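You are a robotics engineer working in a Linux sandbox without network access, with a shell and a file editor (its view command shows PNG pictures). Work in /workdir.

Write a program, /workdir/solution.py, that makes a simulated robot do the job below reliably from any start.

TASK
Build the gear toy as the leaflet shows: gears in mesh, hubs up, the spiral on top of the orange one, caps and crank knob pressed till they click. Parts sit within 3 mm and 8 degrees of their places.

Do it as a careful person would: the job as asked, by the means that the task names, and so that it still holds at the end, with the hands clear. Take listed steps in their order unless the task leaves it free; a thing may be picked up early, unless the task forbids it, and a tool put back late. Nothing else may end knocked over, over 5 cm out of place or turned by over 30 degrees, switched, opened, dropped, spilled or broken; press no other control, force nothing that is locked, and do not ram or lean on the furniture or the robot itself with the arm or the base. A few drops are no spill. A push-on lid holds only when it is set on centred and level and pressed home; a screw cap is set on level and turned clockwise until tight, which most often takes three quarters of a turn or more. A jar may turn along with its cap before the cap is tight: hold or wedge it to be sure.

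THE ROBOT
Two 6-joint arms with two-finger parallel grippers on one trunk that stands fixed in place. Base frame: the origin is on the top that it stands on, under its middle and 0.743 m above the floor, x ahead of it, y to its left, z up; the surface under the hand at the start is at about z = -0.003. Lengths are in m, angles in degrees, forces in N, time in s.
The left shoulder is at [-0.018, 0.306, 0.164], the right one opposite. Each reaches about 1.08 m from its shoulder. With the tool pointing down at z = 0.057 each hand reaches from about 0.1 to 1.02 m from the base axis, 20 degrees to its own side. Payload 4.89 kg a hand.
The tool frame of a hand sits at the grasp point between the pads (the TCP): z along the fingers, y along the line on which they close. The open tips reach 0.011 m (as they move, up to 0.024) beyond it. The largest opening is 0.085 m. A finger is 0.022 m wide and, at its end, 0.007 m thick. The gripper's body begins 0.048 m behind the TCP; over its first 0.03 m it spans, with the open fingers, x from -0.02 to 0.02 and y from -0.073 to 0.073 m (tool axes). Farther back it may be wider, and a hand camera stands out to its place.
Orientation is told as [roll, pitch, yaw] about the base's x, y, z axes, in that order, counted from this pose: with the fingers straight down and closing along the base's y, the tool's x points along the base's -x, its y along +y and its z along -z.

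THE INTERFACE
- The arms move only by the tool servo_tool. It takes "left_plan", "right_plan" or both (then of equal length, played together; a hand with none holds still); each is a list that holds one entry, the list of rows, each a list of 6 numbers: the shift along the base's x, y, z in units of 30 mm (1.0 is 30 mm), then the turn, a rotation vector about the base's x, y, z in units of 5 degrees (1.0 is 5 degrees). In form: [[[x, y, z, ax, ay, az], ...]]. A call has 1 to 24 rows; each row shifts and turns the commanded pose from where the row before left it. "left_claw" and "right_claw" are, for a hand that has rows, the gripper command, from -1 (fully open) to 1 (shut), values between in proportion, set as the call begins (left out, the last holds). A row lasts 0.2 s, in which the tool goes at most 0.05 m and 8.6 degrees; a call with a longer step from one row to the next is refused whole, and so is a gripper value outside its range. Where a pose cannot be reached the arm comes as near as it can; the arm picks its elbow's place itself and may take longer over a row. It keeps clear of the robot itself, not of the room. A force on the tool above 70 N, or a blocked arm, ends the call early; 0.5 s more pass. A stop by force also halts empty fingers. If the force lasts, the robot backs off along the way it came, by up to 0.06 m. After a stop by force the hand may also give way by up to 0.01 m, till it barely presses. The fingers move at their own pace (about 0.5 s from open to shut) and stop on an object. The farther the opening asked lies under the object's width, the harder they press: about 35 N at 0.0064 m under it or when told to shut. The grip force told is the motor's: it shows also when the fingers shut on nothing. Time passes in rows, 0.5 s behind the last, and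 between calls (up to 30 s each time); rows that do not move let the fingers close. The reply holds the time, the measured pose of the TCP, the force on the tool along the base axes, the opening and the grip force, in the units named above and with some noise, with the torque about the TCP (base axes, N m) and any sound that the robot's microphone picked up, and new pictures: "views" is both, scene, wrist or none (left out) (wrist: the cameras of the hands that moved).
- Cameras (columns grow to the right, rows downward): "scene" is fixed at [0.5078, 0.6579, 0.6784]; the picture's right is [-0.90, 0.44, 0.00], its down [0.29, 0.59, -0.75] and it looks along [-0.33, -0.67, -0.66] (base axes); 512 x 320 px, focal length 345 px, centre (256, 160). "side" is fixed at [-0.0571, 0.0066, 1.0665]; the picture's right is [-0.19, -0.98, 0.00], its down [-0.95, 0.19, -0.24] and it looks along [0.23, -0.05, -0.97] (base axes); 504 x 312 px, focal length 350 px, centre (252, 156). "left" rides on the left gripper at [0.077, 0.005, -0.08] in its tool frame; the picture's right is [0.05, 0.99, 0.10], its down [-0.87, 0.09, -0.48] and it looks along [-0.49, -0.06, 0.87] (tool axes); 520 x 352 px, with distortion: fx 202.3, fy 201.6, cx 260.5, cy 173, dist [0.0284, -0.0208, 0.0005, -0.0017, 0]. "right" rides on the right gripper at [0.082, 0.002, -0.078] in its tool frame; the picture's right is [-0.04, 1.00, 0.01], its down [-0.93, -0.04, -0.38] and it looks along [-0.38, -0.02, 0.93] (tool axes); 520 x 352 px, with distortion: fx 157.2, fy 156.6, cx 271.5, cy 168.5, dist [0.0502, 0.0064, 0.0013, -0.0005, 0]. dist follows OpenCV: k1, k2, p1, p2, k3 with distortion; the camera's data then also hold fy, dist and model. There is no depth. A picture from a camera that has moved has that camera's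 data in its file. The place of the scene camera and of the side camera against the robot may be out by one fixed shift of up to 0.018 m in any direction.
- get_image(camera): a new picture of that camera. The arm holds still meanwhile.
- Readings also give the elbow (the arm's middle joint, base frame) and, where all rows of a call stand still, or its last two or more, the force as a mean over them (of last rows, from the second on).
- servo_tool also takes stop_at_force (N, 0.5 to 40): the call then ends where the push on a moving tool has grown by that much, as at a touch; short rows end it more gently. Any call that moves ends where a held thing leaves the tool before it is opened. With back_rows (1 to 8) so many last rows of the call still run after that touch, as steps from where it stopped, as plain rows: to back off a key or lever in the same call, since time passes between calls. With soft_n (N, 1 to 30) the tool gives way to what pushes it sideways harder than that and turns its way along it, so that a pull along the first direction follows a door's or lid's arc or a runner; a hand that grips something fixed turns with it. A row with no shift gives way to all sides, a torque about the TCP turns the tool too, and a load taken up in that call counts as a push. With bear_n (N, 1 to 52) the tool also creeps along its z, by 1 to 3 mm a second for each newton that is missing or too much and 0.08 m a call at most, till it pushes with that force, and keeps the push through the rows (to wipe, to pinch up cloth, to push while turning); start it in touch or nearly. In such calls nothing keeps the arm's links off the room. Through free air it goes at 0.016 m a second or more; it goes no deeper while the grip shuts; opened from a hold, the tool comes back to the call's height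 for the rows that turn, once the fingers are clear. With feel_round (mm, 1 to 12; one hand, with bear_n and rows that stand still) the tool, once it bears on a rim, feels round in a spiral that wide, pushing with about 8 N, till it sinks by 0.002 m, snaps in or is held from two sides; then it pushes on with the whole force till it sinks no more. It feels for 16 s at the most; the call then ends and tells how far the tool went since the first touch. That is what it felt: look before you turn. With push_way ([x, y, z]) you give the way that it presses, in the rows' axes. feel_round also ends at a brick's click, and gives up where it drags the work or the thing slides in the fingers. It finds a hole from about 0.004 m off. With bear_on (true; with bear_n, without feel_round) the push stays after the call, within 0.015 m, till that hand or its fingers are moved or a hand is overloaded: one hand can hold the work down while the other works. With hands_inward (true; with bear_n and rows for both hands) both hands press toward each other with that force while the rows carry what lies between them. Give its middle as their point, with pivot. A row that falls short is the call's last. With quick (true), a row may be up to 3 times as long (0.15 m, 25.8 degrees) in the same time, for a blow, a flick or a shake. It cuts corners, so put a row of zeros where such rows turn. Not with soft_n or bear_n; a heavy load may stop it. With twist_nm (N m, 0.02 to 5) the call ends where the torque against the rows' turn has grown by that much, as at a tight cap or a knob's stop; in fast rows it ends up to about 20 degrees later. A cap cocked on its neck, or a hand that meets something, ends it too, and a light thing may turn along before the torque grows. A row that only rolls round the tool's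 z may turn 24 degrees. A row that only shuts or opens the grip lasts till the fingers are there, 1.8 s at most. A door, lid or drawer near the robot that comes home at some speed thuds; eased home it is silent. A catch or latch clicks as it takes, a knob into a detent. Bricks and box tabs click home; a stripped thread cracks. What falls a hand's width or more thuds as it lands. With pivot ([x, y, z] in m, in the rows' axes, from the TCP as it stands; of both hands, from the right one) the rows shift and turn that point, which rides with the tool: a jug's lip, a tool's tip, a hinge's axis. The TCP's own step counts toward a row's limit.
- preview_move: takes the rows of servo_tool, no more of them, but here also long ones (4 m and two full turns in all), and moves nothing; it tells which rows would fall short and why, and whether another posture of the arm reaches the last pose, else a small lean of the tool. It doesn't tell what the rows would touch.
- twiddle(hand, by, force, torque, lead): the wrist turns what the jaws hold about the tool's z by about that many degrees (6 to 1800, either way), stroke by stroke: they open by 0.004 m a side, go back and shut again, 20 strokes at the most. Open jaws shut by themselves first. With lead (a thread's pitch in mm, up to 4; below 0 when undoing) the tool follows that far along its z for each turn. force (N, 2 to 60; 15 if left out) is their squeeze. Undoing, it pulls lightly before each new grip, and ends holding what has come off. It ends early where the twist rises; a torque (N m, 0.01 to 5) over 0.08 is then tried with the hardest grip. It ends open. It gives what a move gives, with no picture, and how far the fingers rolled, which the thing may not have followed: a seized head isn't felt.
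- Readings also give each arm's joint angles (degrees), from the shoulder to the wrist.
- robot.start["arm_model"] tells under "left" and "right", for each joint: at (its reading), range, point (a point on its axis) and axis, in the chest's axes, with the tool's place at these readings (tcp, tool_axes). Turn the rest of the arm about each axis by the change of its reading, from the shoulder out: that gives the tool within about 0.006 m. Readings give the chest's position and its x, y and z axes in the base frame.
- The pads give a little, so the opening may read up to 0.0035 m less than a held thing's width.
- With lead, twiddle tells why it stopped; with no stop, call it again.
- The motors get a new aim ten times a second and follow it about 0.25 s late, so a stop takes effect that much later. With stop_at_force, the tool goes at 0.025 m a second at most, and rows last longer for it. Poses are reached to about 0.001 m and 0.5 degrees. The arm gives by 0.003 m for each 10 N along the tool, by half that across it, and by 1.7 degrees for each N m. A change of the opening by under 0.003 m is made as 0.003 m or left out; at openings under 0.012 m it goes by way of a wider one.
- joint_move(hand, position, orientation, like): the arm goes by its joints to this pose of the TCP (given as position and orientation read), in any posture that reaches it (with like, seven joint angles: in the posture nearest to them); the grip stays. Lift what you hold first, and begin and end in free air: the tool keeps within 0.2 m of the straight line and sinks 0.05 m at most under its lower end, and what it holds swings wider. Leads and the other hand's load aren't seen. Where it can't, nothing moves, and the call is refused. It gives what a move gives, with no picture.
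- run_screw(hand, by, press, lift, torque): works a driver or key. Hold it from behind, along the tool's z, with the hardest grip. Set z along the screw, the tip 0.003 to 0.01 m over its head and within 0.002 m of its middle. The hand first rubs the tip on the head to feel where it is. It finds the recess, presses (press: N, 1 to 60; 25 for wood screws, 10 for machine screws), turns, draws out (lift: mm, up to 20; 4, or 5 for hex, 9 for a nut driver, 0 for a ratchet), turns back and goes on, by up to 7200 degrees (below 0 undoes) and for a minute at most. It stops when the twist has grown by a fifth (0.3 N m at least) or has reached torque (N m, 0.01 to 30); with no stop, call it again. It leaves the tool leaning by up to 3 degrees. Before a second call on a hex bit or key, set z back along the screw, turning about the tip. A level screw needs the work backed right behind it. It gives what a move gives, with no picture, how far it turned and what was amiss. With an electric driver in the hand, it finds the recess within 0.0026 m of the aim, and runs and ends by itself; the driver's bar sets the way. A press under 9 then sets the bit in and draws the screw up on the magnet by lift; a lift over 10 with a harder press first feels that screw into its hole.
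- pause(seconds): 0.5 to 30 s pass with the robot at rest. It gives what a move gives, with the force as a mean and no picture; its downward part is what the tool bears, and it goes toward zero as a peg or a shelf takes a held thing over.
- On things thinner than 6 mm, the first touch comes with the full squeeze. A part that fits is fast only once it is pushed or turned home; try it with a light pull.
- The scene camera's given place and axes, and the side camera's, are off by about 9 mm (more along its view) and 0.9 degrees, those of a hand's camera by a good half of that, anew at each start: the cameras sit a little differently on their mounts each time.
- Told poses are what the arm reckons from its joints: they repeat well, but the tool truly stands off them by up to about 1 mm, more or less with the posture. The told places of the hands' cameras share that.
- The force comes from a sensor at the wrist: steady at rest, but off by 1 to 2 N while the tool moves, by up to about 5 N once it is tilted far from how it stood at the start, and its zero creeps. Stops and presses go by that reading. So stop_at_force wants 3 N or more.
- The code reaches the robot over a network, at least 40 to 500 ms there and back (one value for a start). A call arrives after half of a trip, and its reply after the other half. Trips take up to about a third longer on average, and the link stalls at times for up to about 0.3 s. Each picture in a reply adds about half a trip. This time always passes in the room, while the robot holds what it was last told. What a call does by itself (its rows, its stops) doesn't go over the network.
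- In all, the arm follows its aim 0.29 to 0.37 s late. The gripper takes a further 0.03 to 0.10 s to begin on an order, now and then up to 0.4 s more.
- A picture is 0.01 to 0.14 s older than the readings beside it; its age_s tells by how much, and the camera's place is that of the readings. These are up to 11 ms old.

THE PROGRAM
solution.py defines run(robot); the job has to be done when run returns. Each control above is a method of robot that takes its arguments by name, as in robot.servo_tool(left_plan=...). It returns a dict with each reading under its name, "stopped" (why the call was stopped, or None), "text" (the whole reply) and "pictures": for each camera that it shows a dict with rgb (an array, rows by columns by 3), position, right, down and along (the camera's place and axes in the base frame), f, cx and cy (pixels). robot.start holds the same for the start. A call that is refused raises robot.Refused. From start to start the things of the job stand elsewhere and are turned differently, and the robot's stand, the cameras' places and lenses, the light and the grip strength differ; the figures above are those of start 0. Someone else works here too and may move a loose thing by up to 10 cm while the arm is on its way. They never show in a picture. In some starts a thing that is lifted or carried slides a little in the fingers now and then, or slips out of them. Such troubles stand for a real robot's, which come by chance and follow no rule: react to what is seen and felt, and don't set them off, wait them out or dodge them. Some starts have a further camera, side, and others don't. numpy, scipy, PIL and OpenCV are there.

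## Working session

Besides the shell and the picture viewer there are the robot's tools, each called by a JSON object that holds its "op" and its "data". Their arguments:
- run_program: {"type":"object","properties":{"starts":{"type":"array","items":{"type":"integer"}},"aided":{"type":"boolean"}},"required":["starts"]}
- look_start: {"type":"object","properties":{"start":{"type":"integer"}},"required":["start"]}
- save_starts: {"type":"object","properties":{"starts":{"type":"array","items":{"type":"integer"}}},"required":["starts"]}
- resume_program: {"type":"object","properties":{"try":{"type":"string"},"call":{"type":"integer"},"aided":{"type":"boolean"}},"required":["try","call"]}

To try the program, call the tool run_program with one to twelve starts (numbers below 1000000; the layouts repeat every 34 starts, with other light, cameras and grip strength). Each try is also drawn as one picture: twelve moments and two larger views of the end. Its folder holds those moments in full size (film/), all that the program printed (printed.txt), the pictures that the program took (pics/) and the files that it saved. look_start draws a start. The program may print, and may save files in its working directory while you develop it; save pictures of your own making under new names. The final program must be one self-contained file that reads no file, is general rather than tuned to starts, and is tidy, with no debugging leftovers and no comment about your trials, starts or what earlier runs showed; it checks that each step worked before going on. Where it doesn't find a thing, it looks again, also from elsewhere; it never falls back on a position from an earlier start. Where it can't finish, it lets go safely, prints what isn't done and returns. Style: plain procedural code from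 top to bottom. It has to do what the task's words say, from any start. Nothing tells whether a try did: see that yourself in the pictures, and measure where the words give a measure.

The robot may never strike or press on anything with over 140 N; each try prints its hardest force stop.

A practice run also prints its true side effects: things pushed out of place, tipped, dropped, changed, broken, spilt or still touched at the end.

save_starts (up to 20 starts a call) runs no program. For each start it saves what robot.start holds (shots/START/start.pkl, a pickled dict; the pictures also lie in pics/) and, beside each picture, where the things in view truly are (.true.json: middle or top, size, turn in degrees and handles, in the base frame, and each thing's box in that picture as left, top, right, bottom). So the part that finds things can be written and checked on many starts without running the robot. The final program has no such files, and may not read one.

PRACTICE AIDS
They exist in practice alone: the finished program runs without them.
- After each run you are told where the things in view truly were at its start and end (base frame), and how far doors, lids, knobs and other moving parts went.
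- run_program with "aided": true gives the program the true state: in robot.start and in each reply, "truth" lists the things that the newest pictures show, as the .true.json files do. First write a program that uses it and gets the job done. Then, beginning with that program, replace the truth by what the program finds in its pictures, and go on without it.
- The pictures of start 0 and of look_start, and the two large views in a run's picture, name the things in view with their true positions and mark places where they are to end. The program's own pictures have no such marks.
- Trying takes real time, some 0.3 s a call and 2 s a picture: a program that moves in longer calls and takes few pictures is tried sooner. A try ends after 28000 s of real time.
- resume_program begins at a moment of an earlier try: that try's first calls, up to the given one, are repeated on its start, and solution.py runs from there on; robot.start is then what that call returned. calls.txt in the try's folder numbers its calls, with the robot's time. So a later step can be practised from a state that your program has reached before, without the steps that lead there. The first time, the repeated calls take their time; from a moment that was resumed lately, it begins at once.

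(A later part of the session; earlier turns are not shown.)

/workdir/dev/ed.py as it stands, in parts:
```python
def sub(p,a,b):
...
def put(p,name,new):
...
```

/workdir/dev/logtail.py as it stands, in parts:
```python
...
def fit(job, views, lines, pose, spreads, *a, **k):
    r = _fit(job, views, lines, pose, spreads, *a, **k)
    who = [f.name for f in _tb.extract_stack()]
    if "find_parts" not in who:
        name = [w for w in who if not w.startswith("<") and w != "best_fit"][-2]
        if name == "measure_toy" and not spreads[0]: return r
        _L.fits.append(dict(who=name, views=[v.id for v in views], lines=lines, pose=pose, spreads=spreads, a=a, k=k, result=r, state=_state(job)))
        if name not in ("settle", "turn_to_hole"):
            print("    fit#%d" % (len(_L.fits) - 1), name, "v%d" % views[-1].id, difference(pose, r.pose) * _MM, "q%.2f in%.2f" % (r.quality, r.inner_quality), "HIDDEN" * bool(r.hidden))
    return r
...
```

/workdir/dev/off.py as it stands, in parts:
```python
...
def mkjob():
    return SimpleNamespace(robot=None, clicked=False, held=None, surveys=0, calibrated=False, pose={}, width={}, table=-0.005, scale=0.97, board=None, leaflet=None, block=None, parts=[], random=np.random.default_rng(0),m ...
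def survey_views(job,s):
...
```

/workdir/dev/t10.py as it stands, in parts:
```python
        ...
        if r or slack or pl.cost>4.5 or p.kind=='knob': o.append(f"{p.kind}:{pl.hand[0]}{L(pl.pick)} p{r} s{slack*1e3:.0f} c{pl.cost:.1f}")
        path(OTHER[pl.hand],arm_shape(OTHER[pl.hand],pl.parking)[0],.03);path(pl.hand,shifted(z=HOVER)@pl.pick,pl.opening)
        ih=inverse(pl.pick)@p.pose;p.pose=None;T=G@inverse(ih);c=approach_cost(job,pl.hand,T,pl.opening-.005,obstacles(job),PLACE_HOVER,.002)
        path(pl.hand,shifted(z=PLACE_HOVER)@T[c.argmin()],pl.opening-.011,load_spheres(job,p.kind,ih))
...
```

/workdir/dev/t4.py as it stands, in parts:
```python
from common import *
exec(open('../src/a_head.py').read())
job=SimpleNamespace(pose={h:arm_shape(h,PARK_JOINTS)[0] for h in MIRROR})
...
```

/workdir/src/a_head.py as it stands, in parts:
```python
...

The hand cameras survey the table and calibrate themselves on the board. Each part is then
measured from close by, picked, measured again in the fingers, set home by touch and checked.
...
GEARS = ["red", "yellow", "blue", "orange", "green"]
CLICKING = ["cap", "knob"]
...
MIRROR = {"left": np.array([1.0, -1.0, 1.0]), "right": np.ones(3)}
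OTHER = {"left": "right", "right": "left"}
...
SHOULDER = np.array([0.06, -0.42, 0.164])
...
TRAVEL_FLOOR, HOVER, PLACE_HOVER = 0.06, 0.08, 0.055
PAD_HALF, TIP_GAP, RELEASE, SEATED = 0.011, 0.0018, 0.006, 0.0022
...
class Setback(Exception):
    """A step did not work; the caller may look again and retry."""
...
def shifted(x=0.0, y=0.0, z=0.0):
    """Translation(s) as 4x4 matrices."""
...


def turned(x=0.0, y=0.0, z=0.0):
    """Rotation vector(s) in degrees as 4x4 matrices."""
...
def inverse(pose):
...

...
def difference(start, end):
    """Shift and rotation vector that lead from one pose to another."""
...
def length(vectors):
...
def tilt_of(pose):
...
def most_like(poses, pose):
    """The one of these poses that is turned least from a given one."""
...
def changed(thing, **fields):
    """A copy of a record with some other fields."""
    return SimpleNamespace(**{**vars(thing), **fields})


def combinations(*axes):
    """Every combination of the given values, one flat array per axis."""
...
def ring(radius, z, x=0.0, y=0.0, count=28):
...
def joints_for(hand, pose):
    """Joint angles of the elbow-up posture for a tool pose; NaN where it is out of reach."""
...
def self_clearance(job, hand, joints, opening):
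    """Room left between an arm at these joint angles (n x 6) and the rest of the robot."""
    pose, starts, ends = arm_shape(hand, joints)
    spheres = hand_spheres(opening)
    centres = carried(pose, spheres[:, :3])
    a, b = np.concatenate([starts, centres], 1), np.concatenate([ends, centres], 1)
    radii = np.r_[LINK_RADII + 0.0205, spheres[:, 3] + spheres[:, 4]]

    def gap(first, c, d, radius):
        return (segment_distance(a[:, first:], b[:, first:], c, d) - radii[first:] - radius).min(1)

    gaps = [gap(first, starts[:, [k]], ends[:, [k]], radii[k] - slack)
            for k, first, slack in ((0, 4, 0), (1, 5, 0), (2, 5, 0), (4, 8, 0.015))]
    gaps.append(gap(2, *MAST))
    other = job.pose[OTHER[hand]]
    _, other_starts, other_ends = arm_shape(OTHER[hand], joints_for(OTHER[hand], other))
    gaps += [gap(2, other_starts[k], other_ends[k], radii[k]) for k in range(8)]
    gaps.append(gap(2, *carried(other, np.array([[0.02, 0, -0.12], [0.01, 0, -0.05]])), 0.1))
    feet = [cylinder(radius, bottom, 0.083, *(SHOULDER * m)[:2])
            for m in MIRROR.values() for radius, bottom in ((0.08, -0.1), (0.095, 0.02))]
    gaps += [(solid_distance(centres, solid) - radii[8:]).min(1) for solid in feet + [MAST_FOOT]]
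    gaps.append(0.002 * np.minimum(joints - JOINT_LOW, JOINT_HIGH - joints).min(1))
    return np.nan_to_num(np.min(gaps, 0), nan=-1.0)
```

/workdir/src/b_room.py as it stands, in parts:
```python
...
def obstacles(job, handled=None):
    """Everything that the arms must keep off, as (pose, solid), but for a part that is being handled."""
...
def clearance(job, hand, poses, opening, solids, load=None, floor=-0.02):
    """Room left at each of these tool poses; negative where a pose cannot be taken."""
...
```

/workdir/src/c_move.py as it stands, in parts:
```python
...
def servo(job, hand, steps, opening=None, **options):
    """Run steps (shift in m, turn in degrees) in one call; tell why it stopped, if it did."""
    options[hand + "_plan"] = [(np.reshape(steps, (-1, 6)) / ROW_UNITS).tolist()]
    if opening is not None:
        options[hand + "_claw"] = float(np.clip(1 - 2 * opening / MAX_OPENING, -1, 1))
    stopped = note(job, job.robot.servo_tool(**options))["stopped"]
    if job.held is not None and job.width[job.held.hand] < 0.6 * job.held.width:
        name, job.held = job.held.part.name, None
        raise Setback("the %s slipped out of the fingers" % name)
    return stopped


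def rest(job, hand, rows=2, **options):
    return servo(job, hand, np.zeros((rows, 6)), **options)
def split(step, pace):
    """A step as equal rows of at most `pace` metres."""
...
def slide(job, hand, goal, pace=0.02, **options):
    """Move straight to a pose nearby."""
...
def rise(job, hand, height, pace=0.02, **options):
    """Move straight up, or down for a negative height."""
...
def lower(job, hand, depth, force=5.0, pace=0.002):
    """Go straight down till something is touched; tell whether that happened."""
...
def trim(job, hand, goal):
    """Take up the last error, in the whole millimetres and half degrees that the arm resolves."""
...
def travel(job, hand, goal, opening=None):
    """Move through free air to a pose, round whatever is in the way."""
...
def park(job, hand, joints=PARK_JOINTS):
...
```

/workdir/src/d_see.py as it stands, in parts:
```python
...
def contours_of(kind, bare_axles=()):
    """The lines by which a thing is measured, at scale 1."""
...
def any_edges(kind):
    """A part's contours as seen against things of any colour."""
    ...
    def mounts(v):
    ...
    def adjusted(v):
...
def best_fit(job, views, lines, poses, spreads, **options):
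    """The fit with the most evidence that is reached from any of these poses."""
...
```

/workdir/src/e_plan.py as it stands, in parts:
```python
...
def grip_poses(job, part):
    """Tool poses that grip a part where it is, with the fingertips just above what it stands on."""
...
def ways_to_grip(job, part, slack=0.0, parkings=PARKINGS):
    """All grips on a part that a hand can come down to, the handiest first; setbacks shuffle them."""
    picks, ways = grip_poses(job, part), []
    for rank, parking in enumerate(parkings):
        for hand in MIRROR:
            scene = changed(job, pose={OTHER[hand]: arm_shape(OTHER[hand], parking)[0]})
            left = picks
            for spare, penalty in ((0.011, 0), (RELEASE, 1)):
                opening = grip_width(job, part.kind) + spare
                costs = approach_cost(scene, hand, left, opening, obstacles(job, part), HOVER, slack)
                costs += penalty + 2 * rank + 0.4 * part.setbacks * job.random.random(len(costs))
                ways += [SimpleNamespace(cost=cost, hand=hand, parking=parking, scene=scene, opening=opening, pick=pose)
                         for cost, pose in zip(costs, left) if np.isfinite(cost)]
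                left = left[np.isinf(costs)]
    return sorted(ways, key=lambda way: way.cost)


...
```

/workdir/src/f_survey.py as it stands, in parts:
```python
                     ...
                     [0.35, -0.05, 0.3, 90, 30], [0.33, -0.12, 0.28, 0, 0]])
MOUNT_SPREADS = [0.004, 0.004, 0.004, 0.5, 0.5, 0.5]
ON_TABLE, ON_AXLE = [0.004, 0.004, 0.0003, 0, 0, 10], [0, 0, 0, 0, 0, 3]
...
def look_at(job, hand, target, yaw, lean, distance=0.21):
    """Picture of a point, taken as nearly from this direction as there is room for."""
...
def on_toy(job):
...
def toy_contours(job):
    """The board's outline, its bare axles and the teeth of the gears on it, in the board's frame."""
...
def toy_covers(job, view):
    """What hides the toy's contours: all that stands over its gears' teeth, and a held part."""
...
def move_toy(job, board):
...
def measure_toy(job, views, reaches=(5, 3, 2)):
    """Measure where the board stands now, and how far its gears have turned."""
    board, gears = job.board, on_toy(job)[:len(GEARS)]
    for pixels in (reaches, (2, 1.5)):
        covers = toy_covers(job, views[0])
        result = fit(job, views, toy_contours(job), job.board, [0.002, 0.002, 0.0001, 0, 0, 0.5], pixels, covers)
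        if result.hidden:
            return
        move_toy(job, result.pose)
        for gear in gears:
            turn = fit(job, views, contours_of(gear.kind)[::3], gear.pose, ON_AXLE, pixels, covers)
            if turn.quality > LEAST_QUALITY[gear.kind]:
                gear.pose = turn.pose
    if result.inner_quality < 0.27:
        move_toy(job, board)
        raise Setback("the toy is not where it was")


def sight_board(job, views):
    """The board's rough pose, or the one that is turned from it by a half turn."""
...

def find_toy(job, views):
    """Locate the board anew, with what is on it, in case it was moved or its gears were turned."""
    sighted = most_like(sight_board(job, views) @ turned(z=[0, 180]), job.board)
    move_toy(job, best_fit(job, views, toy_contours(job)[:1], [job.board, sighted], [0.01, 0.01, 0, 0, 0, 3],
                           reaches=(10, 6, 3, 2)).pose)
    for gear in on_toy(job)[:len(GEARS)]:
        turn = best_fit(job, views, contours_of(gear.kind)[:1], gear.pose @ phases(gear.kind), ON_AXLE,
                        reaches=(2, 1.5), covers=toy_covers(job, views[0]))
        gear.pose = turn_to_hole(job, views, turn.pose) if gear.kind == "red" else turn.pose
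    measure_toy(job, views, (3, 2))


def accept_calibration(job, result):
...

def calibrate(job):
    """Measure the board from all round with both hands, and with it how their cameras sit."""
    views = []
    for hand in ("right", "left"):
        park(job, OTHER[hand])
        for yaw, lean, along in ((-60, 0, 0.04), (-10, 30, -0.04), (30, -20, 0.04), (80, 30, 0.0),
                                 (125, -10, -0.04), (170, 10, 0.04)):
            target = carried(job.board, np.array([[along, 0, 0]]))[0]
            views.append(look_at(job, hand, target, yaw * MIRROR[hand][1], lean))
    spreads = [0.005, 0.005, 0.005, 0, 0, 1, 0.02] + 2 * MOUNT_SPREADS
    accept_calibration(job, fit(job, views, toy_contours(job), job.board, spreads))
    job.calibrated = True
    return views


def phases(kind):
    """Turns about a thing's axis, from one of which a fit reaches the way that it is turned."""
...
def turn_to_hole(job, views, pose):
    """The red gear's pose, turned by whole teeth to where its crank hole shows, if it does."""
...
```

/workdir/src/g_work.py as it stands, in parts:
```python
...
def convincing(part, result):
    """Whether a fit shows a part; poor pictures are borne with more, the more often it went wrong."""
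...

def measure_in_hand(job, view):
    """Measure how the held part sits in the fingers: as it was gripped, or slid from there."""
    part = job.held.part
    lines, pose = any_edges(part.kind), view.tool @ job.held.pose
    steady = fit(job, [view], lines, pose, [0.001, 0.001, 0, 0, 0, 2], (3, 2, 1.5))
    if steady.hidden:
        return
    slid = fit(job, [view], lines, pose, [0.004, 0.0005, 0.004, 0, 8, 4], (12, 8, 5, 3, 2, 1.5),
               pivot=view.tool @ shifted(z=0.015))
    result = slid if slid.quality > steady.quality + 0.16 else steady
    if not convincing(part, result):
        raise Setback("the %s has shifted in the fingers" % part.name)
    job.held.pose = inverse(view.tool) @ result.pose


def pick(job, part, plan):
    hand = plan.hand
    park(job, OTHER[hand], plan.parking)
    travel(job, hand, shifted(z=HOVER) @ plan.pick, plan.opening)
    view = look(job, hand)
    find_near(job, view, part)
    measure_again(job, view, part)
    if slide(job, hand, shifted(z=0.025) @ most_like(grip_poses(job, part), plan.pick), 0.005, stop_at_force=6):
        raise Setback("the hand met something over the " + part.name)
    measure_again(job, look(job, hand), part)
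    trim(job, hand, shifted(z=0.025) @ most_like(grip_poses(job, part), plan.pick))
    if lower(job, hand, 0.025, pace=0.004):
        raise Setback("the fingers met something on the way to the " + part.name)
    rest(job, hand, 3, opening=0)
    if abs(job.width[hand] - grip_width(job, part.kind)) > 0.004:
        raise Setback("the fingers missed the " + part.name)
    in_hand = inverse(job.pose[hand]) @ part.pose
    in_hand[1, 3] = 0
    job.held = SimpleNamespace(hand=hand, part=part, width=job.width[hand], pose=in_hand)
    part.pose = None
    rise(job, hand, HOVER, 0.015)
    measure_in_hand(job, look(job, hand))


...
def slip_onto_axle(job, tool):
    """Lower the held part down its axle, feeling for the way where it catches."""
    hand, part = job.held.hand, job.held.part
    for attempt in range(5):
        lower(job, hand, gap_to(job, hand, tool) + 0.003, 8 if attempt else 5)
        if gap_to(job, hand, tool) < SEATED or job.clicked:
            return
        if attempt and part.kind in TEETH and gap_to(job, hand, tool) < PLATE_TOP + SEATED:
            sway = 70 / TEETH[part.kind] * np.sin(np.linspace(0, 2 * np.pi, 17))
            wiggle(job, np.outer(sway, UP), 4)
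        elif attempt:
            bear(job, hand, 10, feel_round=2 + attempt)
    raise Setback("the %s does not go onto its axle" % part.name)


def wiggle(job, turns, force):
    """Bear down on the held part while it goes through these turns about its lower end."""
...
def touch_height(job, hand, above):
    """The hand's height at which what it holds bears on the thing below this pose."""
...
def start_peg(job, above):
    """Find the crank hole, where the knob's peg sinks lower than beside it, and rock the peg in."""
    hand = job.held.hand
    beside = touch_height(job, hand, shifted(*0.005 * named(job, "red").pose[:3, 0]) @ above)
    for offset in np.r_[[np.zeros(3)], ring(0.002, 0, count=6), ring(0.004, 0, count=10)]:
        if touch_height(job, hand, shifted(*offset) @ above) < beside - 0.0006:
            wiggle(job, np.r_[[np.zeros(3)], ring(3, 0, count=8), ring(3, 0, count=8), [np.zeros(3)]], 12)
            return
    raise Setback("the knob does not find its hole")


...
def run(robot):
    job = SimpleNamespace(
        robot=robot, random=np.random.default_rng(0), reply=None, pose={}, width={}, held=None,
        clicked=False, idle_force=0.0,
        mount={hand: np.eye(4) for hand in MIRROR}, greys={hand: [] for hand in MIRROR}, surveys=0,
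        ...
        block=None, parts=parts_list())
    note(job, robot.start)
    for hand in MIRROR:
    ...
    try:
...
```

View /workdir/dev/a.png

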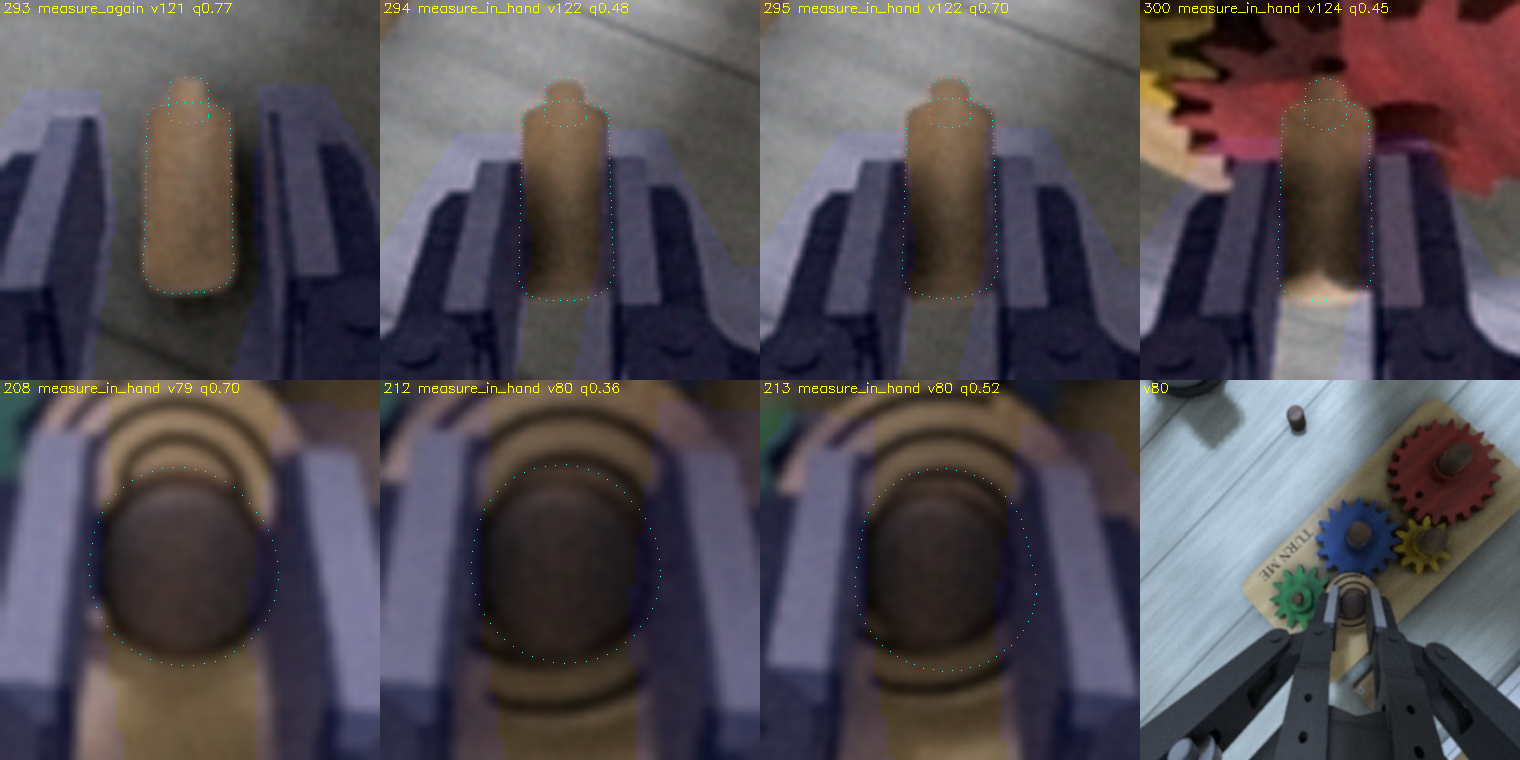

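```bash
cd /workdir/dev; cat > p1.py <<'E'
from ed import *
sub('a_head.py','((0.08, -0.1), (0.095, 0.02))','((0.08, -0.1), (0.095, 0.025))')
sub('d_see.py','''    return SimpleNamespace(
        pose=adjusted(values), scale=job.scale + values[6], mounts=mounts(values), hidden=seen.mean() < 0.12,
        quality=hits.sum() / max(seen.sum(), 0.12 * len(seen)), evidence=(hits - 0.2 * seen).sum(),
        inner_quality=hits[index > 0].sum() / max(seen[index > 0].sum(), 1))''','''    quality = hits.sum() / max(seen.sum(), 0.12 * len(seen))
    return SimpleNamespace(
        pose=adjusted(values), scale=job.scale + values[6], mounts=mounts(values), hidden=seen.mean() < 0.12,
        quality=quality, inner_quality=(hits[index > 0].sum() + 20 * quality) / (seen[index > 0].sum() + 20),
        evidence=(hits - 0.2 * seen).sum())''')
sub('c_move.py','''        raise Setback("the %s slipped out of the fingers" % name)
''','''        raise Setback("the %s slipped out of the fingers" % name)
    if "out of reach" in job.reply["text"]:
        job.barred[hand].append(job.pose[hand])
        raise Setback("the %s arm fell short of a pose" % hand)
''')
sub('g_work.py','clicked=False, idle_force=0.0,','clicked=False, idle_force=0.0, barred={hand: [] for hand in MIRROR},')
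put('e_plan.py','approach_cost','''
def backed(poses, distance, slanted=False):
    """Tool poses drawn back by a distance: straight up, or along the fingers."""
    return poses @ shifted(z=-distance) if slanted else shifted(z=distance) @ poses


def approach_cost(job, hand, poses, opening, solids, hover, slack, slanted=False):
    """How awkward it is to come down to each pose; infinite where it cannot be done."""
    room = np.full(len(poses), 1.0)
    for distance, floor in ((0, -0.02), (hover / 2, -0.02), (hover, 0.02)):
        alive = room > 0
        room[alive] = np.minimum(room[alive], slack + clearance(
            job, hand, backed(poses[alive], distance, slanted), opening, solids, floor=floor))
    lean = 180 - tilt_of(poses)
    cost = (lean / np.where(poses[:, 2, 0] < 0, 20, 30) + (lean / 65) ** 4 + 0.006 / (np.maximum(room, 0) + 0.002)
            + np.abs(joints_for(hand, poses)[:, 5]) / 600 + length(poses[:, :3, 3] - SHOULDER * MIRROR[hand]))
    for barred in job.barred[hand]:
        cost += 4 * np.exp(-np.square((poses - barred) * [3, 3, 3, 7]).sum((1, 2)))
    return np.where(room > 0, cost, np.inf)
''')
sub('e_plan.py','for spare, penalty in ((0.011, 0), (RELEASE, 1)):','for penalty, (spare, slanted) in enumerate(((0.011, False), (RELEASE, False), (RELEASE, True))):')
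sub('e_plan.py','obstacles(job, part), HOVER, slack)','obstacles(job, part), HOVER, slack, slanted)')
sub('e_plan.py','''                ways += [SimpleNamespace(cost=cost, hand=hand, parking=parking, scene=scene, opening=opening, pick=pose)
                         for cost''','''                ways += [SimpleNamespace(cost=cost, hand=hand, parking=parking, scene=scene, opening=opening,
                                         slanted=slanted, pick=pose) for cost''')
put('g_work.py','measure_in_hand','''
def measure_in_hand(job, view):
    """Measure how the held part sits in the fingers: as it was gripped, or slid down from there."""
    part = job.held.part
    lines, pose = any_edges(part.kind), view.tool @ job.held.pose
    steady = fit(job, [view], lines, pose, [0.001, 0.001, 0, 0, 0, 2], (3, 2, 1.5))
    slid = best_fit(job, [view], lines, shifted(z=-0.003 * np.arange(1, 5)) @ pose, [0.0003, 0.0003, 0.003, 1, 1, 2])
    has_slid = slid.quality > steady.quality + 0.16 and slid.pose[2, 3] < pose[2, 3] - 0.001
    result = slid if has_slid and (part.kind not in CLICKING or steady.quality < 0.35) else steady
    if convincing(part, result):
        job.held.pose = inverse(view.tool) @ result.pose
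    elif part.kind not in CLICKING:
        raise Setback("the %s has shifted in the fingers" % part.name)
''')
sub('g_work.py','travel(job, hand, shifted(z=HOVER) @ plan.pick, plan.opening)','travel(job, hand, backed(plan.pick, HOVER, plan.slanted), plan.opening)')
sub('g_work.py','''    if slide(job, hand, shifted(z=0.025) @ most_like(grip_poses(job, part), plan.pick), 0.005, stop_at_force=6):''','''    grip = most_like(grip_poses(job, part), plan.pick)
    if slide(job, hand, backed(grip, 0.025, plan.slanted), 0.005, stop_at_force=6):''')
sub('g_work.py','''    trim(job, hand, shifted(z=0.025) @ most_like(grip_poses(job, part), plan.pick))
    if lower(job, hand, 0.025, pace=0.004):''','''    grip = most_like(grip_poses(job, part), plan.pick)
    way_out = difference(grip, backed(grip, 1, plan.slanted))
    trim(job, hand, backed(grip, 0.025, plan.slanted))
    if servo(job, hand, split(-0.025 * way_out, 0.004), stop_at_force=5):''')
sub('g_work.py','    rise(job, hand, HOVER, 0.015)\n','    servo(job, hand, split(HOVER * way_out, 0.015))\n')
sub('g_work.py','for attempt in range(5):','for attempt in range(4):')
sub('g_work.py','        elif attempt:\n','        elif attempt in (1, 2):\n')
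sub('g_work.py','''        if touch_height(job, hand, shifted(*offset) @ above) < beside - 0.0006:
            wiggle(job, np.r_[[np.zeros(3)], ring(3, 0, count=8), ring(3, 0, count=8), [np.zeros(3)]], 12)
            return''','''        sunk = beside - touch_height(job, hand, shifted(*offset) @ above)
        if not job.clicked and (sunk > 0.0003 or not offset.any()):
            wiggle(job, np.r_[[np.zeros(3)], ring(3, 0, count=8), ring(3, 0, count=8), [np.zeros(3)]], 12)
        if job.clicked or job.pose[hand][2, 3] < beside - 0.0014:
            return''')
put('f_survey.py','find_toy','''
def look_at_toy(job, hand):
    """Close pictures of the toy from all round."""
    park(job, OTHER[hand])
    return [look_at(job, hand, (job.board @ shifted(along))[:3, 3], yaw * MIRROR[hand][1], lean)
            for yaw, lean, along in TOY_LOOKOUTS]


def find_toy(job, views):
    """Locate the board anew, in case it was moved or its gears were turned; give close pictures of it."""
    sighted = most_like(sight_board(job, views) @ turned(z=[0, 180]), job.board)
    move_toy(job, best_fit(job, views, toy_contours(job)[:1], [job.board, sighted], [0.01, 0.01, 0, 0, 0, 3],
                           reaches=(10, 6, 3, 2)).pose)
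    views = look_at_toy(job, list(MIRROR)[job.surveys % 2 - 1])
    for gear in on_toy(job)[:len(GEARS)]:
        turn = best_fit(job, views, contours_of(gear.kind)[:1], gear.pose @ phases(gear.kind), ON_AXLE,
                        reaches=(2, 1.5), covers=toy_covers(job, views[0]))
        gear.pose = turn_to_hole(job, views, turn.pose) if gear.kind == "red" else turn.pose
    measure_toy(job, views, (3, 2))
    return views
''')
put('f_survey.py','calibrate','''
def calibrate(job):
    """Measure the board from all round with both hands, and with it how their cameras sit."""
    views = look_at_toy(job, "right") + look_at_toy(job, "left")
    spreads = [0.005, 0.005, 0.005, 0, 0, 1, 0.02] + 2 * MOUNT_SPREADS
    accept_calibration(job, fit(job, views, toy_contours(job), job.board, spreads))
    job.calibrated = True
    return views
''')
sub('f_survey.py','        find_toy(job, views)\n','        views += find_toy(job, views)\n')
sub('f_survey.py','MOUNT_SPREADS =','''# Right-hand directions (yaw, lean) from which the board is looked at, and how far along it.
TOY_LOOKOUTS = [(-60, 0, 0.04), (-10, 30, -0.04), (30, -20, 0.04), (80, 30, 0.0), (125, -10, -0.04), (170, 10, 0.04)]
MOUNT_SPREADS =''')
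sub('f_survey.py','if result.inner_quality < 0.27:','if result.inner_quality < 0.22:')
sub('/workdir/dev/t10.py','shifted(z=HOVER)@pl.pick','backed(pl.pick,HOVER,pl.slanted)')
sub('/workdir/dev/t10.py','p{r} s','p{r} {"slant"*pl.slanted} s')
sub('/workdir/dev/off.py','robot=None,','robot=None, barred={h:[] for h in MIRROR},')
sub('/workdir/dev/logtail.py','("settle", "turn_to_hole")','("settle", "turn_to_hole", "find_toy") and (r.quality > .3 or "best_fit" not in who)')
E
python p1.py; python t10.py "[10,25]"; cd ..; ./build.sh dev
```

```text
10 19 cap:l40 p0 slant s5 c8.2 | knob:l-35 p1  s0 c9.1
25 24 orange:l40 p0  s0 c6.8 | DETOUR r50 s0.0 c8.2 | knob:l55 p0  s0 c6.0
1749 solution.py
```

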